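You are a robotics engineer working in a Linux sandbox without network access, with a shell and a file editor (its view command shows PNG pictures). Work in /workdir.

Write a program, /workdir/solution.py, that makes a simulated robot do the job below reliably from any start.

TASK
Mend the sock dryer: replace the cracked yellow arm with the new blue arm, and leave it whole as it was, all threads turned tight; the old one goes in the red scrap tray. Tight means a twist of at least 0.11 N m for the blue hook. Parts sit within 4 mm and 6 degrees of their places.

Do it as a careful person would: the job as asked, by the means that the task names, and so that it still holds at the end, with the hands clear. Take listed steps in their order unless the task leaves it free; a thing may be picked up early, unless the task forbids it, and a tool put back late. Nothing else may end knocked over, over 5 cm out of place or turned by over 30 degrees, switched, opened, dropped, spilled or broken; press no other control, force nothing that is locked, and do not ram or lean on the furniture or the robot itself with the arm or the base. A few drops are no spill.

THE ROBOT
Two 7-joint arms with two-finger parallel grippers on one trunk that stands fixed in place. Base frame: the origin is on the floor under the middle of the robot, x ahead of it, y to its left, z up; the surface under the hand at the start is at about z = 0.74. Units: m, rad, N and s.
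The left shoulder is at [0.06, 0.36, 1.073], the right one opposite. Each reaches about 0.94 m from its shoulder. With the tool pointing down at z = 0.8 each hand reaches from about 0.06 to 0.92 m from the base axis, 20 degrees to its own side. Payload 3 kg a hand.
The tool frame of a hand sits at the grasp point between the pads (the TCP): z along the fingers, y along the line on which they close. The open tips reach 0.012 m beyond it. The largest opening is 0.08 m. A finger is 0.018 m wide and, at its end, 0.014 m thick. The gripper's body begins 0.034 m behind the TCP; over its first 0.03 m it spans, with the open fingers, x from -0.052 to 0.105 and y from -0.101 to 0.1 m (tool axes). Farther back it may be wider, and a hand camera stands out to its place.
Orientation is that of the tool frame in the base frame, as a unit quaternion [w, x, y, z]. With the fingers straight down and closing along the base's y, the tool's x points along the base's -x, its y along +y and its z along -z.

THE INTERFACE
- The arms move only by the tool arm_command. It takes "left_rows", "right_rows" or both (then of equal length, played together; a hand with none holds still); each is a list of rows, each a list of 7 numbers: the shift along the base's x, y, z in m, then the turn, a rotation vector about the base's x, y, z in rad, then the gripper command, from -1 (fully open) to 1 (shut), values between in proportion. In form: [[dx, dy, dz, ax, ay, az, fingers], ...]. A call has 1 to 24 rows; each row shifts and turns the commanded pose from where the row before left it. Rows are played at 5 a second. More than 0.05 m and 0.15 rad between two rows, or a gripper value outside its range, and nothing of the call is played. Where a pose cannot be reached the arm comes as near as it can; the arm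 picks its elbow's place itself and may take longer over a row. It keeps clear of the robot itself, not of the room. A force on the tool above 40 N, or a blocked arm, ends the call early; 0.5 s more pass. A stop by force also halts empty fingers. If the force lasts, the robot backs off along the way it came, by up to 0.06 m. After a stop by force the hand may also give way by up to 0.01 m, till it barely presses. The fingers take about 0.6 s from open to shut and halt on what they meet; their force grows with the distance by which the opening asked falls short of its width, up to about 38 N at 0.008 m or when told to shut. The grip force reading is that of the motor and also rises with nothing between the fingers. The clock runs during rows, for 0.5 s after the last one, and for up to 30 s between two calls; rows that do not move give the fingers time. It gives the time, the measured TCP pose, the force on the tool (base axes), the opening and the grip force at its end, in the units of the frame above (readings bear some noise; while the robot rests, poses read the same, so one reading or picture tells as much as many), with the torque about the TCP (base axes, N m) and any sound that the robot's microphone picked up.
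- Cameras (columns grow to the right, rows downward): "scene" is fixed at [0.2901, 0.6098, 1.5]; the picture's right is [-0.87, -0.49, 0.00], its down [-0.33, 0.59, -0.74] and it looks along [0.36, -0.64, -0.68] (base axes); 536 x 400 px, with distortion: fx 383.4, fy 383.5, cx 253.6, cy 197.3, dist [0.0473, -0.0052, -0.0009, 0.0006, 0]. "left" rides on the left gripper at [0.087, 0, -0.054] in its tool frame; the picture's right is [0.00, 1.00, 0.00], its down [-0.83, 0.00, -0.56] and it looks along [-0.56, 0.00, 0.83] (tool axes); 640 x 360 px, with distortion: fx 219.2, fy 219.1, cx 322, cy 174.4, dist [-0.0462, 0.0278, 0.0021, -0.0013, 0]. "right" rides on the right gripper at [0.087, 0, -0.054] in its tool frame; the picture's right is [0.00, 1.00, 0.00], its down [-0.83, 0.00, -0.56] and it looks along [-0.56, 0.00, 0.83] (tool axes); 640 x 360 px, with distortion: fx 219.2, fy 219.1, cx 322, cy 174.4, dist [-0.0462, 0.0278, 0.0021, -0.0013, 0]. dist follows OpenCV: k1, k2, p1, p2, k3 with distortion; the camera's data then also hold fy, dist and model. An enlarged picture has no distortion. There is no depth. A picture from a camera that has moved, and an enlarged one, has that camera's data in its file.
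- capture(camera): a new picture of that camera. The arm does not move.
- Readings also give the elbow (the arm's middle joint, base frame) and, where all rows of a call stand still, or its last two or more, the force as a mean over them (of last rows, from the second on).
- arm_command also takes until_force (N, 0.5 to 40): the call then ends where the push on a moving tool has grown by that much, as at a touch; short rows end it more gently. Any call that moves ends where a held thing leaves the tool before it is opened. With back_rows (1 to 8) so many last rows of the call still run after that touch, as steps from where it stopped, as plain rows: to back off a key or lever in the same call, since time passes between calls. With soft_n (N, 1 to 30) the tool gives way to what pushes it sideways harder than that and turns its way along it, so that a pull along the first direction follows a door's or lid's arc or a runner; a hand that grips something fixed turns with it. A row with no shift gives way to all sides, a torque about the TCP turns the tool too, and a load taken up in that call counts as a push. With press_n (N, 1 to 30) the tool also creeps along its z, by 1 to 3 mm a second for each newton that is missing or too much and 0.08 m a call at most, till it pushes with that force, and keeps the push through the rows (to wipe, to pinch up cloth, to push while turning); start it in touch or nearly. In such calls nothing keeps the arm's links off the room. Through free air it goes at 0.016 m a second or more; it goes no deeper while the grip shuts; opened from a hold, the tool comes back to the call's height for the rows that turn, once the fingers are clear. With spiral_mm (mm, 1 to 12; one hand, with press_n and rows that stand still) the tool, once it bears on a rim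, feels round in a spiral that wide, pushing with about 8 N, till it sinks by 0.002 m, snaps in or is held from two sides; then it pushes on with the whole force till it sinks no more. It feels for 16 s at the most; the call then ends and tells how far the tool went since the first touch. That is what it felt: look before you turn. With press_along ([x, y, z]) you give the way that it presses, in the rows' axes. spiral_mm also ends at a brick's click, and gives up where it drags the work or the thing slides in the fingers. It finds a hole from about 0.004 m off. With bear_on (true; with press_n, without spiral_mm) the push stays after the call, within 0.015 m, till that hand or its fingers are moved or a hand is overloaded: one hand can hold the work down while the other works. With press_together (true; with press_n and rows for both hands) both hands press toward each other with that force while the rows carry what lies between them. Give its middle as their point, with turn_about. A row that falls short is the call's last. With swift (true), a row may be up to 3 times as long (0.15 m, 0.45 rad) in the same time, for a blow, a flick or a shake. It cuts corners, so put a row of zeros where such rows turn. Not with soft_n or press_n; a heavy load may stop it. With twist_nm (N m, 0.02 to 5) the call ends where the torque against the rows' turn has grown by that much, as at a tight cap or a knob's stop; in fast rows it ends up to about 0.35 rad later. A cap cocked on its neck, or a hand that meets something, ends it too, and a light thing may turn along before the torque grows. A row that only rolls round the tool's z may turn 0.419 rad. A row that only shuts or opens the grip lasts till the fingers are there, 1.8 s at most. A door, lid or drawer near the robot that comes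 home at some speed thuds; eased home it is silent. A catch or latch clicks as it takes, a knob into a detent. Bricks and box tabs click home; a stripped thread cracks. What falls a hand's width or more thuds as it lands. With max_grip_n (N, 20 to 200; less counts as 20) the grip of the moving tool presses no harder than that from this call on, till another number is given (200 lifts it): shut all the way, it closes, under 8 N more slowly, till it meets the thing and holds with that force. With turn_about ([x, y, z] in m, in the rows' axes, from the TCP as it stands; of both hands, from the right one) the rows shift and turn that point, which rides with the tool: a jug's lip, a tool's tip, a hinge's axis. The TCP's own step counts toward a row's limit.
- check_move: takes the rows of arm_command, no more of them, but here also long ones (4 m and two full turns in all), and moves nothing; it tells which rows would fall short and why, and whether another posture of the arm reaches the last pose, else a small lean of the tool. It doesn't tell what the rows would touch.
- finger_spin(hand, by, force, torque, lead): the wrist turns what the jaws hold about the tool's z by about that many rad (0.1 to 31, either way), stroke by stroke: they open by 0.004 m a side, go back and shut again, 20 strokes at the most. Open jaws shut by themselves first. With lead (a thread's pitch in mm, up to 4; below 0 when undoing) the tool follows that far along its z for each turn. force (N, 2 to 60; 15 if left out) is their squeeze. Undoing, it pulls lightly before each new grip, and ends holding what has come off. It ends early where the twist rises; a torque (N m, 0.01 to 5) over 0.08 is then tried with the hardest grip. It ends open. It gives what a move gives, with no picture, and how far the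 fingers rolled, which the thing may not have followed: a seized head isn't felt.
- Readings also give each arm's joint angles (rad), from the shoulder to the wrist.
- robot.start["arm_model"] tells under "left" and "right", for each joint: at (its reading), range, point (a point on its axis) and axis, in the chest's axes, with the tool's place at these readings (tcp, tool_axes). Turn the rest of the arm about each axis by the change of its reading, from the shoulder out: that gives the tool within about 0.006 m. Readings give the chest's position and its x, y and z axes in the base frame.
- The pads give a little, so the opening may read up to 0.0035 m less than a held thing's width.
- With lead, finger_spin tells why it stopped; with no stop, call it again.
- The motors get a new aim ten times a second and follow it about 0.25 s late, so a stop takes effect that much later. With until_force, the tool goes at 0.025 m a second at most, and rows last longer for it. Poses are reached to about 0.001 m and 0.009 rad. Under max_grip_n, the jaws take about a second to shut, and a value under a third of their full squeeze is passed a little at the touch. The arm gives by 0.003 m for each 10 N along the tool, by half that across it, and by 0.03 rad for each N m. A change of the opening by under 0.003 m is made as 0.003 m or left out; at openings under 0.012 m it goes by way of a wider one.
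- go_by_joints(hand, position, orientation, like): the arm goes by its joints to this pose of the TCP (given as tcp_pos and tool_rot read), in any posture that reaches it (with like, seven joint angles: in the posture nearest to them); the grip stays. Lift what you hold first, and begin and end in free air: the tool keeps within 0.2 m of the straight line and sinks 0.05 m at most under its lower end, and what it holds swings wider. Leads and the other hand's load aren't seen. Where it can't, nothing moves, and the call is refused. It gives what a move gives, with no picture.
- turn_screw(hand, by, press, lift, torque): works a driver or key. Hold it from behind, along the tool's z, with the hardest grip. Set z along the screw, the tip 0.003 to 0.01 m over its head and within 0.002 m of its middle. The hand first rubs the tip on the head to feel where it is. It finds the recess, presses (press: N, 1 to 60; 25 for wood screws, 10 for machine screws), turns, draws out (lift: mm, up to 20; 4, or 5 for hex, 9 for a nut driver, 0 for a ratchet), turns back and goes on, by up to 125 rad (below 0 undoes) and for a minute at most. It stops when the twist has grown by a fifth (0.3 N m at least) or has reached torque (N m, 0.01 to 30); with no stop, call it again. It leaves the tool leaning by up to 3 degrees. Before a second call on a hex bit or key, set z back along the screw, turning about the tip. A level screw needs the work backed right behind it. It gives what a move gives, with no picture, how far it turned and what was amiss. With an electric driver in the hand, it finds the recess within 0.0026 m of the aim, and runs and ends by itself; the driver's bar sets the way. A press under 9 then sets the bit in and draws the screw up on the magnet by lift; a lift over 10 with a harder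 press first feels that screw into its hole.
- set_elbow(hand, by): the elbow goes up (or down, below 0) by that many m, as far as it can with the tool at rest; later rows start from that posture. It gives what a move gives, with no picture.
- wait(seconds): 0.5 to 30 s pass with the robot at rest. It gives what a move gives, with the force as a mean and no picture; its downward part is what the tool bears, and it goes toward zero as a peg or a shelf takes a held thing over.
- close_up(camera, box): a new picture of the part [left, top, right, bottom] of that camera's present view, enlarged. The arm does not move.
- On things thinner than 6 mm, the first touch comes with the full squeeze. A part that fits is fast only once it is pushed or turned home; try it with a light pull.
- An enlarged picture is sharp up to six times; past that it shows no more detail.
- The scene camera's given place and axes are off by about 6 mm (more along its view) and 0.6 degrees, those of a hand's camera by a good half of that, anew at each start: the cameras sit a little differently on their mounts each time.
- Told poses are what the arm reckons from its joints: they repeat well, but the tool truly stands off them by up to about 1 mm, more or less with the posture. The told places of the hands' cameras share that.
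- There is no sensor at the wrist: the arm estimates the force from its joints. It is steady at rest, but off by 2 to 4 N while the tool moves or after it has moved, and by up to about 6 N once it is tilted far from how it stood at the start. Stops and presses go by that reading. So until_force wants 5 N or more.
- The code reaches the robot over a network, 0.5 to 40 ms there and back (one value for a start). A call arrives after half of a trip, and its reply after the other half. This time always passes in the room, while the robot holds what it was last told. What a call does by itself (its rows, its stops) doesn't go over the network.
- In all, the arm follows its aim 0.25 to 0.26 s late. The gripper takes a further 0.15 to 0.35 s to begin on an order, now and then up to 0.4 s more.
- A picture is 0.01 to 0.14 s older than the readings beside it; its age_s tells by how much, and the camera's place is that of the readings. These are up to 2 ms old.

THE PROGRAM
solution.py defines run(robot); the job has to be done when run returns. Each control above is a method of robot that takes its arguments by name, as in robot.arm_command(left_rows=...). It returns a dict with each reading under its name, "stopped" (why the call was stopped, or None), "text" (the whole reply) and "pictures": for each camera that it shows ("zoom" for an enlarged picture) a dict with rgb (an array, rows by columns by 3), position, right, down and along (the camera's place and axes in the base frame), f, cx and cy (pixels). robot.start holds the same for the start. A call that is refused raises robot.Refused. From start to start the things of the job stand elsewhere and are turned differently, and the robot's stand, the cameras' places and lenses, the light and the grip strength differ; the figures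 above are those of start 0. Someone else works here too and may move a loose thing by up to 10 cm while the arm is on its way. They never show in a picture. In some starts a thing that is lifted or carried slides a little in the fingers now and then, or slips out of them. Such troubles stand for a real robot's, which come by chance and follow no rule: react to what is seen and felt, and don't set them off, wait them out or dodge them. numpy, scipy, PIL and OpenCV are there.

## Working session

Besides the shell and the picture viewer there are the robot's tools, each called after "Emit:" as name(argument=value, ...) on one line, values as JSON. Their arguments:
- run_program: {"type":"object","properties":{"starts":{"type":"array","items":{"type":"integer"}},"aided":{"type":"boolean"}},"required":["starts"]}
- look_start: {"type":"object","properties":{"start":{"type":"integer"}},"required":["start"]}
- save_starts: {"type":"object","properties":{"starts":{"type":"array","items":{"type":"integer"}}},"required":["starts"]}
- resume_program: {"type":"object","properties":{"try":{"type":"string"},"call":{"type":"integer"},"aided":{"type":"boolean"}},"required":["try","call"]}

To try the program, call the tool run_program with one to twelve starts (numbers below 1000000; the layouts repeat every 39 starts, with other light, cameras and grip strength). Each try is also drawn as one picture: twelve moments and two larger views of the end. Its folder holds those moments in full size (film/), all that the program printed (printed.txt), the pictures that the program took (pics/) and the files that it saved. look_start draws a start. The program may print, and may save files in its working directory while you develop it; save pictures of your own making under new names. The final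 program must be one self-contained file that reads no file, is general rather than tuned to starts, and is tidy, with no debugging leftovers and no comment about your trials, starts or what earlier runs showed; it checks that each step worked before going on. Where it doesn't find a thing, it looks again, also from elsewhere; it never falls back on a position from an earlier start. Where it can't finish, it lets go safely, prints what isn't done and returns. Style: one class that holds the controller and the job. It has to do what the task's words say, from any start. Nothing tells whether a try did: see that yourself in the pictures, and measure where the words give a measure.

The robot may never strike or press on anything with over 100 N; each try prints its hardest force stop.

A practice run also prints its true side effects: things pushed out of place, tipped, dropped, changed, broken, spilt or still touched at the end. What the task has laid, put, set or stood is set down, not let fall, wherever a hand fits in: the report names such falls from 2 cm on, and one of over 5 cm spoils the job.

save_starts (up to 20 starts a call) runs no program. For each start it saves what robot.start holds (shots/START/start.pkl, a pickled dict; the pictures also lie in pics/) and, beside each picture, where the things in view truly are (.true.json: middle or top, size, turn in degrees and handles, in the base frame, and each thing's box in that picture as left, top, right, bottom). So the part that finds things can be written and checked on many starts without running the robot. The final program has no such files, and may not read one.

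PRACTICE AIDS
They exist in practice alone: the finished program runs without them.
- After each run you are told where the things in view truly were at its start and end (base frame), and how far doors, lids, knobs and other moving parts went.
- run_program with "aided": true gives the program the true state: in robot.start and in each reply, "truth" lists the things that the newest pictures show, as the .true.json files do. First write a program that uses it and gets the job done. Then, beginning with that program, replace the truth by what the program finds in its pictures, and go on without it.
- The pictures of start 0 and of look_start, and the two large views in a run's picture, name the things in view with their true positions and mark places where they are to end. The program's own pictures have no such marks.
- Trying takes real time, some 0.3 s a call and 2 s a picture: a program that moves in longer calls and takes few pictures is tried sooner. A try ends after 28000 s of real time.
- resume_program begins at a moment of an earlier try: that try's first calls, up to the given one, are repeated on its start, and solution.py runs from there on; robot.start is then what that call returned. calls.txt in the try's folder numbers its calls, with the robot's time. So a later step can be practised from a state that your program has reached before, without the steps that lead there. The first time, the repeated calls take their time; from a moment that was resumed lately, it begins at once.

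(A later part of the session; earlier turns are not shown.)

```bash
cd /workdir && sed -n 860,1270p src/main.py
```

```text
    def centred(self, name, pose):
        """Level axes in the middle of a thing that has this pose."""
        return frame(apply(pose, middle_of(self.THINGS[name][1])))

    def examine(self, hand, name, pose, doubt, axes=None, reach=0.008):
        """Refine a thing's pose in an enlarged picture; (pose, share of its outline matched).

        If it fits badly, it is tried with only the nearest edges, and then free to lean.
        """
        colour, pieces, _ = self.THINGS[name]
        view, others = self.look(hand, apply(pose, np.vstack(pieces))), self.lookalikes(hand, name)
        axes = self.centred(name, pose) if axes is None else axes
        best, share = self.refine([view], pieces, colour, pose, doubt, axes, others, reach)
        leaning = np.maximum(doubt, (0, 0, 0, 0.05, 0.05, 0))
        for doubt, reach, bias in ((doubt, 0.0015, 0.02), (leaning, 0.004, 0.12)):
            if share < 0.7:
                other, better = self.refine([view], pieces, colour, pose, doubt, axes, others, reach)
                if better > share + bias and norm(apply(other - pose, middle_of(pieces))) < 0.004:
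                    best, share = other, better
        return best, share

    def glance(self, hand, name, pose):
        """Look for a thing that rests as at this pose, there or not far off; (pose, share matched)."""
        colour, pieces, _ = self.THINGS[name]
        view, axes = self.look(hand), self.centred(name, pose)
        there, share = self.refine([view], pieces, colour, pose, (0.008, 0.008, 0.001, 0.01, 0.01, 0.03), axes,
                                   self.lookalikes(hand, name), 0.014)
        rest = frame((0, 0, pose[2, 3] - self.table), pose[:3, :3])
        elsewhere, better = self.spot(view, name, [rest], axes[:3, 3], 0.15)
        bias = 0.02 if name == "hook" else 0.25
        return (elsewhere, better) if better > share + bias else (there, share)

    def carve(self, views, name, middle):
        """Clouds of points round the middle that the views agree to be of a thing's colour, the largest first."""
        hand, step = views[0]["hand"], 0.004
        cells = np.mgrid[-70:71, -70:71, :50].transpose(1, 2, 3, 0)
        points = step * cells + np.r_[middle[:2], self.table + step / 2]
        votes, possible = 0, True
        for view in views:
            hidden, alike = (cv2.dilate(self.shadow(view, self.in_the_way(view, pieces)), np.ones((3, 3), np.uint8))
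                             for pieces in (self.solids(hand, [name]), self.lookalikes(hand, name)))
            coloured = self.mask(view, self.THINGS[name][0]) > 0.3
            flat = self.pixels(view, apply(inv(self.camera(view)), points))
            votes += self.sample(view["seen"] & ~alike & coloured, flat)
            possible &= self.sample(view["seen"] & ~hidden & ~coloured, flat) == 0
        solid = possible & (votes >= 2)
        labels = ndimage.label(ndimage.binary_dilation(solid, iterations=3))[0] * solid
        sizes = np.bincount(labels[solid], minlength=1)
        return [points[labels == label] for label in np.argsort(-sizes)[:4] if sizes[label] > 25]

    def drape(self, name, cloud):
        """A few poses, however turned, in which a thing's model covers a cloud of points."""
        chance = np.random.default_rng(0)
        model, cloud = (chance.permutation(points)[:300] for points in (filling(self.THINGS[name][1]), cloud))
        in_model, in_cloud = cKDTree(model), cKDTree(cloud)
        turns = Rotation.from_quat(chance.normal(size=(4000, 4))).as_matrix()
        origins = cloud.mean(0) - turns @ model.mean(0) + chance.normal(size=(4000, 3)) * 0.2 * cloud.std(0)
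        gaps = in_model.query((cloud[:60] - origins[:, None]) @ turns)[0].mean(1)
        found = []
        for trial in np.argsort(gaps)[:50]:
            pose = frame(origins[trial], turns[trial])
            for _ in range(20):
                gaps, near = in_model.query(apply(inv(pose), cloud))
                overhangs, far = in_cloud.query(apply(pose, model))
                close = overhangs < 0.012
                a, b = np.vstack([model[near], model[close]]), np.vstack([cloud, cloud[far[close]]])
                turn = Rotation.align_vectors(b - b.mean(0), a - a.mean(0))[0].as_matrix()
                pose = frame(b.mean(0), turn) @ frame(-a.mean(0))
            found.append((gaps.mean() + 0.5 * np.minimum(overhangs, 0.012).mean(), pose))
        poses = []
        for _, pose in sorted(found, key=lambda item: item[0]):
            if name == "lid":
                pose = pose @ frame(turn=(0, 0, -heading(pose)))
            if all(norm(rotvec(pose @ inv(other))) > 0.3 for other in poses):
                poses.append(pose)
        return poses[:6]

    def upper_side(self, views, pose):
        """The lid's pose, turned over if need be: its outline is alike both ways, the place of its hole is not."""
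        def light(pose):
            mouth = apply(pose, (0, 0, self.LID_HEIGHT if pose[2, 2] > 0 else 0))
            return sum(self.sample(view["rgb"].max(2), self.pixels(view, apply(inv(self.camera(view)), mouth)))
                       for view in views)

        return min(pose, pose @ frame((0, 0, 0.005), (np.pi, 0, 0)), key=light)

    def recognise(self, views, name, middle):
        """The pose of a thing that may lie in any way, from several views; (pose, share matched)."""
        colour, pieces, _ = self.THINGS[name]
        others, corners = self.lookalikes(views[0]["hand"], name), np.vstack(self.pieces(name))
        rolls = {"lid": (0, np.pi), "hook": (0, 1.74, -1.74)}.get(name, (np.pi / 2, -np.pi / 2))
        rests = [raised(rest, -apply(rest, corners)[:, 2].min())
                 for rest in (frame(turn=(roll, 0, 0)) for roll in rolls)]
        guesses = [(self.spot(view, name, [raised(rest, level)], middle, radius)[0], 0.02, 0.05) for view in views
                   for rest in rests for level, radius in ((0, 0.3), (0, 0.08), (self.HUB_HEIGHT, 0.08))]
        guesses += [(pose, 0.15, 0) for cloud in self.carve(views, name, middle) for pose in self.drape(name, cloud)]
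        guesses = [guess for guess in guesses if guess[0] is not None]
        if name.endswith("arm"):    # it may have dropped back into the slot or onto the rack
            guesses += [(seat, 0.005, 0.1) for seat in (self.dryer[views[0]["hand"]] @ self.seat("new arm"), self.rack)
                        if norm(self.centred(name, seat)[:2, 3] - middle[:2]) < 0.1]
        if name == "hook":    # only the gap in its ring tells it from its mirror image
            guesses += [(pose @ frame(turn=(0, 0, np.pi)), lean, favour) for pose, lean, favour in guesses]
        found = [(0.0, None, 0.0)]
        for pose, lean, favour in guesses:
            pose, share = self.refine(views, pieces, colour, pose, (0.005, 0.005, 0.005, lean, lean, 0.15),
                                      self.centred(name, pose), others)
            if name == "lid":
                pose = self.upper_side(views, pose)
            height = apply(pose, corners)[:, 2].min() - self.table
            if height > -0.008:
                found.append((share + favour - 0.1 * (height > 0.008), pose, share))
        return max(found, key=lambda item: item[0])[1:]

    def hunt(self, hand, name, middle):
        """Take three views of a place and search them for a fallen thing; (pose, share matched)."""
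        self.work_with(hand)
        if hand not in self.held:
            self.set_opening(hand, 0.08)
        views = []
        for swing, back in ((-0.9, 0.13), (0.0, -0.02), (0.9, 0.13)):
            self.travel(hand, self.viewpoint(hand, middle, 0.27, back, swing))
            views.append(self.look(hand))
        return self.recognise(views, name, middle)

    def sightings(self, hand, name):
        """Ever wider searches for a thing, each of which gives (pose, share matched)."""
        last = self.pose[name]
        middle, hub = self.centred(name, last)[:3, 3], self.dryer[hand][:3, 3]
        if name not in self.lost or self.on_stud(hand, last):
            for height, back, swing in ((0.25, 0.05, 0), (0.3, 0.1, 0.7), (0.3, 0.1, -0.7)):
                self.work_with(hand)
                self.travel(hand, self.viewpoint(hand, middle, height, back, swing))
                yield self.glance(hand, name, last)
        yield self.hunt(hand, name, middle)
        if name == "lid" and norm(middle[:2] - hub[:2]) < 0.02:
            yield self.glance(hand, name, self.dryer[hand])
        for shift in ((-0.1, 0), (-0.1, -0.3), (-0.1, 0.3), (0.1, -0.15), (0.1, 0.15)):
            place = frame(hub + np.r_[shift, 0])
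            yield self.hunt(self.nearest_hand(place), name, place[:3, 3])

    def grounded(self, hand, name, pose):
        """The pose, put right down on the table or the tray's floor if it is nearly there."""
        if name == "tray":
            return frame((*pose[:2, 3], self.table), (0, 0, heading(pose)))
        corners = apply(pose, np.vstack(self.pieces(name)))
        floor = self.sample(self.relief(hand, [name]), self.cells(corners))
        gap = (corners[:, 2] - np.where(floor < self.table + 0.008, floor, self.table)).min()
        return raised(pose, -gap) if abs(gap) < 0.0045 else pose

    def open_side(self, hand, pose):
        """The standing hook's pose or its mirror image, as a look from the side at the gap in its ring shows."""
        place, poses = pose[:3, 3], [pose, pose @ frame(turn=(0, 0, np.pi))]
        for looker in (hand, self.other(hand)):
            swing = wrap(heading(pose) + np.pi / 2 - self.azimuth(looker, place), np.pi)
            viewpoint = self.viewpoint(looker, place, 0.25, 0.1 - 0.5 * (place[2] - self.table), swing)
            if self.can_reach(looker, viewpoint):
                self.work_with(looker)
                self.travel(looker, viewpoint)
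                doubt = (0.003, 0.003, 0.002, 0.01, 0.01, 0.08)
                return max(poses, key=lambda guess: self.examine(looker, "hook", guess, doubt)[1])
        return pose

    def locate(self, hand, name):
        """Find a thing anew, starting where it was last known to be."""
        for pose, share in self.sightings(hand, name):
            if self.is_match(name, share):
                if name == "lid":
                    pose = pose @ frame(turn=(0, 0, heading(self.pose[name]) - heading(pose)))
                if name == "hook" and tilt(pose) < 0.3 and not self.held:
                    pose = self.open_side(hand, pose)
                if name == "new arm" and np.abs(apply(pose @ self.END_FOR_END - self.rack, self.BAR)).max() < 0.04:
                    pose = pose @ self.END_FOR_END    # the rack hides the tenon, so that both ends look alike
                self.pose[name] = self.grounded(hand, name, pose)
                self.lost.discard(name)
                return
        raise LookupError(f"the {name} was not found")

    def nearest_hand(self, *poses):
        return min(self.SIDE, key=lambda hand: max(self.stretch(hand, pose) for pose in poses))

    # ------------------------------------------------------------------ room on the table

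    def cells(self, points):
        """Map coordinates of points."""
        return (points[..., :2] - self.map_corner) / self.CELL

    def relief(self, hand, but=(), doubt=0.0):
        """A map of the heights of all on the table, save the things named; loose ones may be off by the doubt."""
        tops = np.full(self.bare.shape, self.table, np.float32)
        pieces = self.solids(hand, but)
        if doubt:
            spread = lathe([(doubt, 0)], 12)[:, None]
            pieces += [(apply(pose, np.vstack(self.pieces(name))) + spread).reshape(-1, 3)
                       for name, pose in self.pose.items() if self.is_aside(hand, name)]
        for piece in sorted(pieces, key=lambda piece: piece[:, 2].max()):
            corners = cv2.convexHull(self.cells(piece).round().astype(np.int32))
            cv2.fillConvexPoly(tops, corners, float(piece[:, 2].max()))
        return tops

    def gripper(self, opening):
        """Points that fill the gripper and its fingers, in the tool's frame."""
        finger = np.vstack([lattice((-0.009, 0.009), (0, 0.014), (-0.01, 0.011), step=0.007),
                            lattice((-0.012, 0.012), (0.008, 0.03), (-0.03, -0.015))]) + (0, opening / 2, 0)
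        return np.vstack([self.BODY, finger, finger * (1, -1, 1)])

    def fits(self, tool, opening, relief):
        """Whether the gripper is clear of the table and all on it at this pose."""
        points = apply(tool, self.gripper(opening))
        return (points[:, 2] > self.sample(relief, self.cells(points)) - 0.0005).all()

    def note_table(self, view):
        """Add what a wide picture shows to the map of bare table; returns the cells that it shows not to be bare."""
        held = [apply(pose, piece) for name, pose in self.everything().items() if self.holder(name)
                for piece in self.pieces(name)]
        hidden = cv2.dilate(self.shadow(view, self.in_the_way(view, held)), np.ones((15, 15), np.uint8))
        bare, seen = (self.from_above(view, image, self.table, self.map_corner, self.CELLS, self.CELL) > 0.5
                      for image in (self.mask(view, "table"), view["seen"] & ~hidden))
        bare = cv2.medianBlur(np.uint8(bare), 3) > 0
        self.bare += np.where(bare, 3, -1) * seen
        return seen & ~bare

    def clearance(self, free):
        """How far the free cells of a map extend round each cell."""
        return cv2.distanceTransform(np.pad(np.uint8(free), 1), cv2.DIST_L2, 5)[1:-1, 1:-1] * self.CELL

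    def free_place(self, hand, user):
        """Level axes on the table where this hand can put its thing down and the user can get at it."""
        name, in_hand = self.held[hand]
        first, last = self.rest(name, in_hand)
        footprint = np.vstack([apply(pose, filling(self.pieces(name))[::7]) for pose in (first, last)])
        size = norm(footprint[:, :2], axis=1).max()
        places = self.map_corner + self.CELL * np.dstack(np.mgrid[:self.CELLS, :self.CELLS][::-1])
        hub = self.dryer[hand][:3, 3]
        way, beyond = norm(places - hub[:2], axis=2), places[..., 0] - hub[0]
        stretches = np.array([norm(places - self.shoulder[either][:2], axis=2) for either in (hand, user)])
        handy = (stretches.min(0) > 0.35) & (stretches.max(0) < self.REACH - 0.015)
        for choosy, back, swing in ((True, 0.3, 0.0), (False, 0.2, 0.6), (False, 0.2, -0.6)):
            relief = self.relief(hand)
            room = self.clearance(self.bare > 0)
            gap = self.clearance((relief < self.table + 0.002) & (way > self.STAR_RADIUS))
            score = (np.minimum(room, size + 0.06) + 0.5 * np.minimum(gap, size + 0.07) - 0.3 * way
                     - np.maximum(stretches.max(0) - self.REACH + 0.08, 0) - 0.3 * np.maximum(beyond + 0.1, 0))
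            free, relief = np.minimum(room, gap), cv2.dilate(relief, np.ones((7, 7)))
            usable = handy & (free > 0.048)
            for place in places[usable][np.argsort(-score[usable])][::15]:
                choices = [frame(np.r_[place, self.table], (0, 0, yaw)) for yaw in np.arange(12) * np.pi / 6]
                choices = [axes for axes in choices
                           if self.sample(free, self.cells(apply(axes, footprint))).min() > 0.006
                           and (not choosy or self.is_handy(user, name, axes @ last, relief))]
                choice = self.best_place(hand, name, in_hand, choices, relief)
                if choice is not None:
                    return choice
            self.travel(hand, self.viewpoint(hand, hub, 0.33, back, swing))
            self.note_table(self.look(hand))
        raise RuntimeError("there is no free place on the table")

    def is_handy(self, hand, name, pose, relief):
        """Whether a part stands upright at this pose, or the hand has room for a grip that can right it."""
        grips = self.other_grips(name)[:32 if name == "lid" else 4]
        return tilt(pose) < 0.3 or any(
            self.fits(raised(pose @ offset, 0.008), width + self.PLAY, relief) and self.can_reach(hand, pose @ offset)
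            for offset, width in grips)

    def rest(self, name, in_hand):
        """The poses, about the middle of its place, at which a thing held like this first bears and comes to rest.

        An upright arm is tipped onto its side; a lid that is upside down and held aslant is turned over on its rim.
        """
        if name == "lid" and in_hand[2, 2] > 0.95:
            return (frame((0, 0, self.LID_HEIGHT), (np.pi, 0, 0)),) * 2
        if name == "lid" and in_hand[2, 2] > 0:
            x, y, _ = inv(in_hand)[:3, 3]
            return (frame((-0.04, 0, 0), (0, 1.43, 0)) @ frame((-0.04, 0, 0.005), (np.pi, 0, 0))
                    @ frame(turn=(0, 0, np.pi - np.arctan2(y, x))), np.eye(4))
        if name != "lid" and abs(in_hand[2, 1]) > 0.5:
            lying = frame(turn=(-np.sign(in_hand[2, 1]) * (1.74 if name == "hook" else np.pi / 2), 0, 0))
            tool = lying @ inv(in_hand)
            lean = np.arctan2(tool[2, 0], -tool[2, 2])
            lying = frame(turn=tool[:3, 1] * (np.clip(lean, -0.3, 0.6) - lean)) @ lying
            corners = apply(lying, np.vstack(self.pieces(name)))
            return (frame(np.r_[-middle_of([corners])[:2], -corners[:, 2].min()]) @ lying,) * 2
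        if name.endswith("arm"):
            standing = frame((0.02, 0, 0), (0, -0.41, 0)) @ frame((-0.079, 0, 0.07))
            return frame((0, 0.045, 0)) @ standing, frame((0, 0.055, 0.005), (np.pi / 2, 0, 0)) @ standing
        return np.eye(4), np.eye(4)

    def best_place(self, hand, name, in_hand, places, relief):
        """Of these places, the one where the hand can set the thing down with its wrist least turned; or None."""
        tool = self.rest(name, in_hand)[0] @ inv(in_hand)
        width = self.width[hand] if hand in self.held else 0.012
        for place in sorted(places, key=lambda place: abs(self.roll(hand, place @ tool))):
            if self.fits(raised(place @ tool, 0.008), width + 0.014, relief) and self.can_reach(hand, place @ tool):
                return place
        return None

    def tray_place(self, hand, in_hand):
        """Level axes on the tray's floor where the hand can put the old arm down, or None."""
        floor = raised(self.pose["tray"], self.TRAY_FLOOR)
        places = [frame(floor[:3, 3], (0, 0, heading(floor) + turn)) for turn in (0, np.pi)]
        return self.best_place(hand, "old arm", in_hand, places, self.relief(hand, ["old arm"]))

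    # ------------------------------------------------------------------ grips

    def top_grips(self, name):
        """Grips from above on an upright part: (the tool's pose in the part's frame, width), the best first."""
        if name == "hook":
            return [(frame((x, 0, 0.075), (0, 0, turn)) @ self.DOWN, 0.008)
                    for x in (-0.011, 0.011) for turn in (0, np.pi)]
        if name == "lid":
            return [(frame((0, 0, 0.0195), (0, 0, turn)) @ self.DOWN, 0.032) for turn in np.arange(16) * np.pi / 8]
        return [(frame((x, 0, -0.007), (0, 0, np.pi)) @ self.DOWN, 0.01)
                for x in ((0.052, 0.077, 0.114) if name == "new arm" else (0.114, 0.077))]

    def other_grips(self, name):
        """Grips for a part that has fallen: leaning ones, and those across its flat side; the best first.

        A lid that lies upside down is as wide as the jaws, so it is taken across a chord.
        """
        if name == "lid":
            chords = [(frame(turn=(0, 0, turn)) @ frame((-0.019, 0, 0.001), (0, lean, 0)), 0.077)
                      for lean in (0.6, 0) for turn in np.arange(32) * np.pi / 16]
            return chords + [(withdrawn(tool @ frame(turn=(0, lean, 0)), 0.003), width)
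                             for lean in (-0.3, 0.3, -0.6, 0.6) for tool, width in self.top_grips(name)]
        if name == "hook":
            sites = [((0, 0.009), 0, 0.03), ((0, 0.0593), 0, 0.05), ((0, 0.0593), np.pi / 4, 0.05)]
            sites += [((0.021 * np.cos(a), 0.0593 + 0.021 * np.sin(a)), a, 0.008) for a in np.arange(5) * np.pi / 4]
        else:
            sites = [((0.0795, -0.055), 0, 0.012), ((0.144, -0.055), 0, 0.012), ((0.006, -0.027), 0, 0.012),
                     ((0.045, -0.006), np.pi / 2, 0.012), ((0.11, -0.006), np.pi / 2, 0.012)]
        grips = []
        for lean in (0, -0.3, 0.3, -0.6, 0.6):
            for back in (0.0, 0.004, 0.007):
                for (x, z), slant, width in sites:
                    for across in (1, -1):
                        for along in (1, -1):
                            closing, way = along * np.array([np.cos(slant), 0, np.sin(slant)]), np.array([0, across, 0])
                            tool = frame((x, 0, z), np.c_[np.cross(closing, way), closing, way])
                            grips.append((withdrawn(tool @ frame(turn=(0, lean, 0)), back), width))
        return grips

    def second_grips(self, name, tool, width):
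        """The grips from above that leave room for another hand, which holds the part with this grip."""
        first = cKDTree(apply(tool, self.gripper(width + 0.014)))
        return [grip for grip in self.top_grips(name) if name != "lid"
                and first.query(apply(grip[0], self.gripper(grip[1] + self.PLAY)))[0].min() > 0.008]

    def is_doubtful(self, hand, tool):
        """Whether a grip would have the farther arm nearly stretched, or has come up empty before."""
        if hand != self.nearest_hand(tool) and self.stretch(hand, tool) > self.REACH - 0.05:
            return True
        return any(hand == taker and norm((tool - earlier) * (0.05, 0.05, 0.05, 1)) < 0.012
                   for taker, earlier in self.misses)

    def choose_grip(self, name, aim=lambda hand, in_hand: in_hand):
        """A hand and a grip for a part as it lies, or None if neither hand can get at it.

        aim(hand, in_hand) is None if that hand cannot bring the part to its destination when it holds it like
        that. Failing a grip with which it can, one is chosen that allows a hand-over, and failing that any.
        """
        pose = self.pose[name]
        choices = []
        for hand in self.SIDE:
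            relief = self.relief(hand, [name])
            for order, grips in enumerate((self.top_grips(name), self.other_grips(name))):
                for number, (offset, width) in enumerate(grips):
                    tool, rank = pose @ offset, number if order or name.endswith("arm") else 0
                    if tilt(tool @ self.DOWN) < 0.9 and not (order and self.is_doubtful(hand, tool)) and all(
                            self.fits(withdrawn(tool, by), min(width + self.PLAY, 0.08), relief) for by in (0, 0.055)):
                        cost = self.stretch(hand, tool) + 0.03 * abs(self.roll(hand, tool))
                        choices.append(((order, rank // (1 + 31 * order), cost), hand, (offset, width)))
        choices.sort(key=lambda choice: choice[0])
        takers = [hand for hand in self.SIDE
                  if any(aim(hand, inv(offset)) is not None for offset, _ in self.top_grips(name))]
        tests = (lambda hand, grip: aim(hand, inv(grip[0])) is not None,
                 lambda hand, grip: self.other(hand) in takers and self.meeting(hand, name, *grip, aim),
                 lambda hand, grip: self.meeting(hand, name, *grip, aim),
                 lambda hand, grip: True)
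        for test in tests:
            for _, hand, grip in choices:
                if self.can_reach(hand, pose @ grip[0], withdrawn(pose @ grip[0], 0.055)) and test(hand, grip):
                    return hand, grip
        return None

    # ------------------------------------------------------------------ handling parts

    def pick_up(self, hand, name, grip):
        """Close the hand on a thing, after a last look at it from close by."""
        offset, width = grip
        pose = self.everything()[name]
        self.set_opening(hand, width + self.PLAY)
        self.travel(hand, withdrawn(pose @ offset, 0.055))
        if name == "lid" and self.on_stud(hand, pose):
            pose = frame(self.dryer[hand][:3, 3], pose[:3, :3])
        else:
            turn = 1e-4 if name == "lid" else 0.08
            seen, share = self.examine(hand, name, pose, (0.004, 0.004, 0.0007, 0.005, 0.005, turn))
            if self.is_match(name, share) and norm(apply(seen - pose, middle_of(self.pieces(name)))) < 0.015:
                pose = seen
            elif not (name.endswith("arm") and 0.2 < share < 0.55):    # from close by, an arm's sides mirror the table
                raise RuntimeError(f"the {name} is not where it was")
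        tips = apply(pose @ offset, self.gripper(width))[:, 2].min()
        tool = raised(pose @ offset, max(0.0, self.table + 0.0025 - tips))
        self.settle(hand, withdrawn(tool, 0.03))
        if self.feel(hand, tool) > 0.004 or not self.close_on(hand, name, pose, grip):
            self.misses.append((hand, self.everything()[name] @ offset))
            self.move(hand, withdrawn(self.tool(hand), 0.055), 0.02)
            raise RuntimeError(f"the fingers missed the {name}")

    def close_on(self, hand, name, pose, grip):
        """Shut the fingers, which centre the thing between them; False if they do not hold it."""
        offset, width = grip
```

```bash
cd /workdir && sed -n 1270,1620p src/main.py
```

```text
        offset, width = grip
        self.set_opening(hand, width + 0.005)
        self.set_opening(hand, 0.071 if width > 0.071 else 0)    # a hard chord grip would shoot the lid out
        if abs(self.opening(hand) - (width - 0.001)) > 0.004:
            self.set_opening(hand, width + self.PLAY)
            return False
        miss = inv(self.tool(hand)) @ pose @ offset
        self.held[hand] = (name, frame(miss[:3, 3] * (1, 0, 1), rotvec(miss) * (0, 1, 0)) @ inv(offset))
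        self.width[hand] = self.opening(hand)
        self.pose.pop(name, None)
        return True

    def draw_out(self, hand, height):
        """Lift the held thing straight off whatever it sits in or lies on."""
        if self.feel(hand, raised(self.tool(hand), height), 15) > 0.005:
            name = self.held[hand][0]
            self.let_go(hand)
            raise RuntimeError(f"the {name} does not come free")

    def draw_clear(self, hand):
        """Lift a thing just off the table, after sliding it out if it lies partly beneath the dryer's arms."""
        name, in_hand = self.held[hand]
        tool, relief = raised(self.tool(hand), 0.002), self.relief(hand)
        roof = cv2.dilate(relief, np.ones((3, 3))) > self.table + 0.06
        points = apply(tool @ in_hand, filling(self.pieces(name)))
        outward = np.arctan2(*(points.mean(0) - self.dryer[hand][:3, 3])[1::-1])
        for shift in sorted(lattice((0, 0.15), (-0.06, 0.06), (0, 0)), key=lambda row: norm(row * (1, 2, 0))):
            shift = frame(apply(frame(turn=(0, 0, outward)), shift))
            if (not self.sample(roof, self.cells(apply(shift, points))).any()
                    and self.fits(shift @ tool, self.width[hand], relief)):
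                if shift[:3, 3].any():
                    self.feel(hand, shift @ tool)
                break
        self.draw_out(hand, 0.015)

    def measure_grip(self, hand, looker=None):
        """See how the held thing sits between the fingers, in which it may have slid or swung."""
        tool, looker = self.tool(hand), looker or hand
        doubt = (0.003, 0.0005, 0.004, 0.005, 0.05, 0.005)
        for _ in range(4):
            name, in_hand = self.held[hand]
            pose, share = self.examine(looker, name, tool @ in_hand, doubt, tool)
            if share < 0.7:
                colour, pieces, _ = self.THINGS[name]
                view, others = self.look(looker), self.lookalikes(looker, name)
                fits = [self.refine([view], pieces, colour, tool @ frame((0, 0, slide), (0, swing, 0)) @ in_hand,
                                    (0.005, 0.002, 0.005, 0.15, 0.15, 0.15), tool, others)
                        for slide in (0, 0.008) for swing in np.linspace(-0.8, 0.8, 9)]
                other, better = self.examine(looker, name, max(fits, key=lambda fit: fit[1])[0], doubt, tool)
                if better > share + 0.08:
                    pose, share = other, better
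            if self.is_match(name, share):
                self.held[hand] = (name, inv(tool) @ pose)
            if norm(rotvec(self.held[hand][1] @ inv(in_hand))) < 0.025:
                return

    def holding(self, hand, pose):
        """The tool pose that puts the held thing at this pose."""
        return pose @ inv(self.held[hand][1])

    def let_go(self, hand):
        """Open the hand and take it back along its fingers."""
        self.check_grip(hand)
        self.forget(hand)
        self.set_opening(hand, self.width[hand] + 0.016)
        self.move(hand, withdrawn(self.tool(hand), 0.05), 0.02)

    def hover(self, hand, place):
        """Bring the held thing over the place where it is to be set down."""
        self.carry(hand, self.holding(hand, raised(place @ self.rest(*self.held[hand])[0], 0.06)))
        self.measure_grip(hand)

    def put_down(self, hand, place):
        """Lower the held thing until it bears at this place, and leave it there."""
        name, in_hand = self.held[hand]
        first, last = (place @ pose for pose in self.rest(name, in_hand))
        self.carry(hand, self.holding(hand, raised(first, 0.035)))
        if not 0.001 < self.feel(hand, self.holding(hand, raised(first, -0.008)), 5) < 0.022:
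            raise RuntimeError(f"the {name} does not bear where it should")
        if np.allclose(first, last):
            return self.let_go(hand)
        (self.turn_over if name == "lid" else self.tip_over)(hand, place)
        self.pose[name] = last

    def turn_over(self, hand, place):
        """Drag a lid that stands on its rim until it has swung past upright in the fingers, and let it go."""
        drag = np.r_[0.0015 * place[:3, 0], 0, 0, 0]
        self.lost.add(self.forget(hand))
        self.play(hand, [np.zeros(6)] * 3 + [drag] * 13, press_n=14, press_along=[0, 0, -1])
        self.set_opening(hand, 0.08)
        self.move(hand, withdrawn(self.tool(hand), 0.07), 0.006)

    def tip_over(self, hand, place):
        """Let an arm that stands on its tenon and inner peg down onto its side, leaning on a finger."""
        self.forget(hand)
        self.set_opening(hand, 0.028)
        start = inv(place) @ self.tool(hand)
        (x, y, radius), level = start[:3, 3], self.pointing_down((0, 0, 0), heading(start @ self.DOWN))
        path = [place @ frame((x, y + 0.009 - (radius + 0.008) * np.sin(angle), max(radius * np.cos(angle), 0.015)),
                              rotvec(start @ inv(level)) * max(0.0, 1 - angle / 0.8)) @ level
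                for angle in np.radians(np.arange(4, 91, 4))]
        self.follow(hand, path + [path[-1] @ frame((0, 0.001 * k, 0)) for k in range(1, 4)], until_force=12)
        self.move(hand, self.above(hand, self.tool(hand), 0.1), 0.015)

    def put_aside(self, hand, user):
        """Put the held thing on a free part of the table, within the user's reach."""
        for _ in range(4):
            place = self.free_place(hand, user)
            self.hover(hand, place)
            column, row = self.cells(place[:3, 3]).round().astype(int)
            patch = np.s_[row - 6:row + 7, column - 6:column + 7]
            if self.note_table(self.look(hand))[patch].mean() < 0.1:
                return self.put_down(hand, place)
            self.bare[patch] = -3
        raise RuntimeError(f"there is no place to put the {self.held[hand][0]}")

    def meeting(self, giver, name, first, width, aim):
        """For a part held with this grip: a pose in the air and a grip for the other hand to take it with; or None."""
        taker, relief = self.other(giver), self.relief(giver)
        at = (min(self.dryer[giver][0, 3] - 0.14, 0.58), 0, self.table + 0.26)
        for grip in sorted(self.second_grips(name, first, width), key=lambda grip: aim(taker, inv(grip[0])) is None):
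            a, b = first[:3, 2], grip[0][:3, 2]
            upright = Rotation.align_vectors([(0, 0, -1), (0, self.SIDE[taker], 0)], [a + b, a - b])[0].as_matrix()
            for yaw, lean in sorted(lattice((-0.9, 0.9), (-0.3, 0.3), step=0.3), key=norm):
                pose = frame(at, (0, 0, yaw)) @ frame(turn=(lean, 0, 0)) @ frame(turn=upright) @ frame(-grip[0][:3, 3])
                tools = {giver: pose @ first, taker: pose @ grip[0]}
                if all(self.fits(tool, 0.08, relief) and self.can_reach(hand, tool, withdrawn(tool, 0.12))
                       for hand, tool in tools.items()):
                    return pose, grip
        return None

    def hand_over(self, giver, aim):
        """Pass a part that is held by its side to the other hand, which takes it by its top; False if it cannot."""
        taker, name = self.other(giver), self.held[giver][0]
        self.measure_grip(giver)
        meeting = self.meeting(giver, name, inv(self.held[giver][1]), self.width[giver], aim)
        if meeting is None:
            return False
        pose, grip = meeting
        self.travel(giver, self.holding(giver, pose))
        self.measure_grip(giver)
        self.travel(taker, withdrawn(self.everything()[name] @ grip[0], 0.12))
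        self.measure_grip(giver, taker)
        self.pick_up(taker, name, grip)
        self.let_go(giver)
        self.move(giver, withdrawn(self.tool(giver), 0.07))
        return True

    def fetch(self, name, aim, user):
        """Get a part into a hand that can bring it to its destination (see choose_grip); returns the hand."""
        for _ in range(8):
            hand = self.holder(name)
            if hand is None:
                choice = self.choose_grip(name, aim)
                if choice is None:
                    self.rake_out(name)
                    continue
                hand, grip = choice
                self.work_with(hand)
                self.pick_up(hand, name, grip)
                if self.tool(hand)[2, 3] < self.table + 0.05:
                    self.draw_clear(hand)
                elif name != "hook" or not self.on_stud(hand, self.everything()[name]):
                    self.draw_out(hand, 0.045)
            self.work_with(hand)
            if aim(hand, self.held[hand][1]) is not None:
                return hand
            if not self.hand_over(hand, aim):
                self.put_aside(hand, user)
                self.locate(user, name)
        raise RuntimeError(f"the {name} could not be taken the right way")

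    def fetch_for(self, name, seat):
        """Get a part into a hand that can lower it into its seat, which is given in the dryer's frame."""
        def aim(hand, in_hand):
            tool = self.dryer[hand] @ seat @ inv(in_hand)
            return tool if tilt(tool @ self.DOWN) < 0.35 and self.can_reach(hand, tool, raised(tool, 0.06)) else None

        return self.fetch(name, aim, self.hub_hand())

    def line_up(self, hand, seat, height):
        """Bring the held part to this height over its seat, which is given in the dryer's frame."""
        def tool(dryer, lift):
            return self.holding(hand, raised(dryer @ seat, height + lift))

        self.carry(hand, tool(self.dryer[hand], 0.018))
        self.measure_grip(hand)
        self.move(hand, tool(self.dryer[hand], 0.012), 0.02)
        self.settle(hand, tool(self.measure_dryer(hand), 0), self.held[hand][1][:3, 3])

    def height_over(self, hand, seat):
        return (self.tool(hand) @ self.held[hand][1])[2, 3] - (self.dryer[hand] @ seat)[2, 3]

    def find_socket(self, hand):
        """Dip the new arm's tenon into the slot too far out, and slide it to the slot's inner end.

        The camera cannot always tell how far the arm has slid along the fingers, so later dips are farther out.
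        """
        seat, outward = self.slot(), self.dryer[hand][:3, 0]
        for out, aside in [(0.003, 0)] + [(0.011, aside) for aside in (0, 0.0008, -0.0008, 0.0016, -0.0016)]:
            self.line_up(hand, seat @ frame((out, aside, 0)), 0.044)
            self.feel(hand, raised(self.tool(hand), 0.03 - self.height_over(hand, seat)), 5, 0.0015)
            self.measure_grip(hand)
            if self.height_over(hand, seat) < 0.0328:
                self.go(hand, frame(-(out + 0.008) * outward) @ self.tool(hand), 0.0005, until_force=5)
                return
            self.draw_out(hand, 0.02)
        raise RuntimeError("the new arm's tenon missed its slot")

    def work_in(self, hand):
        """Lower the tenon into its socket. It binds if it rubs the slot's inner end, and catches if it is far off."""
        seat, outward, start = self.slot(), self.dryer[hand][:3, 0], self.tool(hand)
        gap = 0.0006
        for _ in range(10):
            nudge = gap + (start - self.tool(hand))[:3, 3] @ outward
            self.play(hand, [np.r_[nudge * outward + (0, 0, 0.0003), 0, 0, 0], np.zeros(6)])
            before = self.height_over(hand, seat)
            self.go(hand, raised(self.tool(hand), -before - 0.003), 0.003, until_force=6)
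            self.check_grip(hand)
            height = self.height_over(hand, seat)
            if height < 0.003:
                self.feel(hand, raised(self.tool(hand), -height - 0.003), 8)
                return
            if abs(height - self.TENON_DEPTH) < 0.003:
                gap -= 0.0006
            elif before - height < 0.002:
                gap += 0.0003
        self.draw_out(hand, start[2, 3] + 0.02 - self.tool(hand)[2, 3])
        raise RuntimeError("the new arm did not go into its seat")

    def let_down(self, hand, seat):
        """Lower the lid or the hook onto the stud, feeling for it if need be; if it stops short, lift it again."""
        name, start = self.held[hand][0], self.tool(hand)[2, 3]
        self.feel(hand, raised(self.tool(hand), -self.height_over(hand, seat) - 0.003), 6)
        if self.height_over(hand, seat) > 0.003:
            self.play(hand, [np.zeros(6)] * 6, press_n=8, spiral_mm=3)
            self.check_grip(hand)
        if self.height_over(hand, seat) > 0.003:
            self.draw_out(hand, start + 0.02 - self.tool(hand)[2, 3])
            raise RuntimeError(f"the {name} did not go into its seat")

    # ------------------------------------------------------------------ raking

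    def clear_cells(self, relief, points):
        """The map cells to which points, given about the origin, can be shifted without meeting anything."""
        clear, tops = np.ones(relief.shape, bool), np.ceil((relief - self.table) / 0.002 - 0.01) * 0.002
        for top in np.unique(tops)[1:]:
            footprint = np.zeros((121, 121), np.float32)
            columns, rows = (points[points[:, 2] < self.table + top, :2] / self.CELL + 60).round().astype(int).T
            footprint[rows, columns] = 1
            clear &= cv2.filter2D(np.float32(tops == top), -1, footprint) < 0.5
        return clear

    def pushed(self, hand, name, level, pusher, tracks):
        """How a part slides when a round pusher of this radius follows each track at this level.

        Yields, step by step, the part's middle and turn for each track, and whether it is jammed.
        """
        points = apply(self.pose[name], filling(self.pieces(name)))
        middle = points[:, :2].mean(0)
        inertia = points[:, :2].var(0).sum()
        columns, rows = ((points[points[:, 2] > level, :2] - middle) * 1000 + 170).round().astype(int).T
        empty = np.ones((341, 341), bool)
        empty[rows, columns] = False
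        nearness = cv2.GaussianBlur(np.maximum(0.06 - ndimage.distance_transform_edt(empty) / 1000, 0), (0, 0), 1)
        uphill = np.gradient(nearness, axis=1) + 1j * np.gradient(nearness, axis=0)
        place, turn = np.full(len(tracks), complex(*middle)), np.zeros(len(tracks))

        def contact(disc, radius):
            local = (disc - place) * np.exp(-1j * turn)
            pixels = np.c_[local.real, local.imag] * 1000 + 170
            way = self.sample(uphill, pixels)
            return np.maximum(self.sample(nearness, pixels) + radius - 0.06, 0), way / (abs(way) + 1e-9), local

        dryer = self.dryer[hand]
        posts = [(complex(*apply(dryer, peg.mean(0))[:2]), 0.006) for peg in self.sound_arms(self.PEGS[1::2])]
        posts = [post for post in posts + [(complex(*dryer[:2, 3]), 0.042)] if contact(*post)[0][0] < 0.002]
        for at in tracks.T:
            for disc in [(at, pusher)] + posts:
                depth, way, local = contact(*disc)
                lever = (local.conj() * way).imag
                slide = depth / (1 + lever ** 2 / inertia)
                place, turn = place + slide * way * np.exp(1j * turn), turn + slide * lever / inertia
            yield np.c_[place.real, place.imag], turn, contact(at, pusher)[0] > 0.004

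    def plan_stroke(self, hand, rake, in_hand, name, graze=False):
        """The straight stroke of a rake that best brings a part into the open, or None.

        Returns the rake's poses at its two ends and the pose at which the part is expected. If there is no
        other way, the rake may graze the rim of a lid that lies upside down, which then rocks and gives way.
        """
        pose, hub = self.pose[name], self.dryer[hand][:2, 3]
        level = self.table + (0.01 if name == "lid" and tilt(pose) < 0.2 else 0.004)
        tip, radius, leans = self.RAKES[rake]
        stances = [frame((0, 0, level + radius * abs(lean)), (0, 0, yaw)) @ frame(turn=(0, lean, 0)) @ inv(frame(tip))
                   for lean in leans for yaw in np.arange(24) * np.pi / 12]
        body = np.vstack([filling(self.pieces(rake)), apply(inv(in_hand), self.gripper(0.01))])
        reliefs = [self.relief(hand, [rake]), self.relief(hand, [rake, name])]
        if graze:
            reliefs[0] = np.maximum(cv2.erode(reliefs[0], np.ones((3, 3)), iterations=2), reliefs[1])
        lands, passes = (np.array([self.clear_cells(relief, apply(stance, body)) for stance in stances])
                         for relief in reliefs)
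        middle = apply(pose, filling(self.pieces(name)))[:, :2].mean(0)
        for number, stance in enumerate(stances):
            lands[number] &= self.can_reach(hand, frame(np.r_[middle, 0]) @ stance @ inv(in_hand))
        size = 21 if name.endswith("arm") else 12
        starts = self.cells(middle).round() + lattice((-size, size), (-size, size), step=1)
        ways = np.exp(1j * np.arange(16) * np.pi / 8)
        tracks = (starts @ (1, 1j))[:, None, None] + ways[:, None] * np.arange(50) * 0.6
        columns, rows = tracks.real.round().astype(int), tracks.imag.round().astype(int)
        lengths = np.array([(np.cumprod(free[rows, columns], axis=2) * land[rows[..., :1], columns[..., :1]]).sum(2)
                            for land, free in zip(lands, passes)]).reshape(len(stances), -1)
        tracks = tracks.reshape(-1, 50) * self.CELL + complex(*self.map_corner)
        gap = self.clearance(reliefs[1] < self.table + 0.002)
        room = self.clearance(cv2.morphologyEx(np.uint8(self.bare > 0), cv2.MORPH_CLOSE, np.ones((41, 41))))

        def worth(places):
            cells = self.cells(places)
            return (np.minimum(self.sample(gap, cells), 0.11) + 0.4 * np.minimum(norm(places - hub, axis=-1), 0.21)
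                    - 3 * np.maximum(0.055 - self.sample(room, cells), 0))

        going, longest = np.ones(len(tracks), bool), lengths.max(0)
        gains, ends = np.zeros(len(tracks)), np.zeros((len(tracks), 4))
        for step, (places, turns, jammed) in enumerate(self.pushed(hand, name, level, radius, tracks)):
            going &= ~jammed & (step < longest)
            gain = worth(places) - worth(middle) - 0.0001 * step
            better = going & (gain > gains)
            gains[better], ends[better] = gain[better], np.c_[places, turns, np.full(len(turns), step)][better]
        near = ndimage.uniform_filter(gains.reshape(2 * size + 1, 2 * size + 1, -1), (3, 3, 1)).ravel()
        for best in np.argsort(-np.minimum(gains, 2 * near) - 2 * near)[:200]:
            *place, turn, step = ends[best]
            for number in np.argsort(-lengths[:, best], kind="stable")[:3]:
                stroke = [frame((at.real, at.imag, 0)) @ stances[number] for at in tracks[best, [0, int(step)]]]
                tools = [end @ inv(in_hand) for end in stroke]
                if (gains[best] > 0.012 and lengths[number, best] > step
                        and self.can_reach(hand, *tools, raised(tools[0], 0.1))):
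                    return *stroke, frame((*place, 0), (0, 0, turn)) @ frame((*-middle, 0)) @ pose
        if name == "lid" and tilt(pose) > 2 and not graze:
            return self.plan_stroke(hand, rake, in_hand, name, True)
        return None

    def draw_rake(self, hand, name):
        """Make one stroke with the held rake; False if there is none that would help."""
        stroke = self.plan_stroke(hand, *self.held[hand], name)
        if stroke is None:
            return False
        start, end, expected = stroke
        self.carry(hand, self.holding(hand, raised(start, 0.1)))
        self.measure_grip(hand)
        self.settle(hand, self.holding(hand, raised(start, 0.09)))
        short = self.feel(hand, self.holding(hand, start), 6)
```

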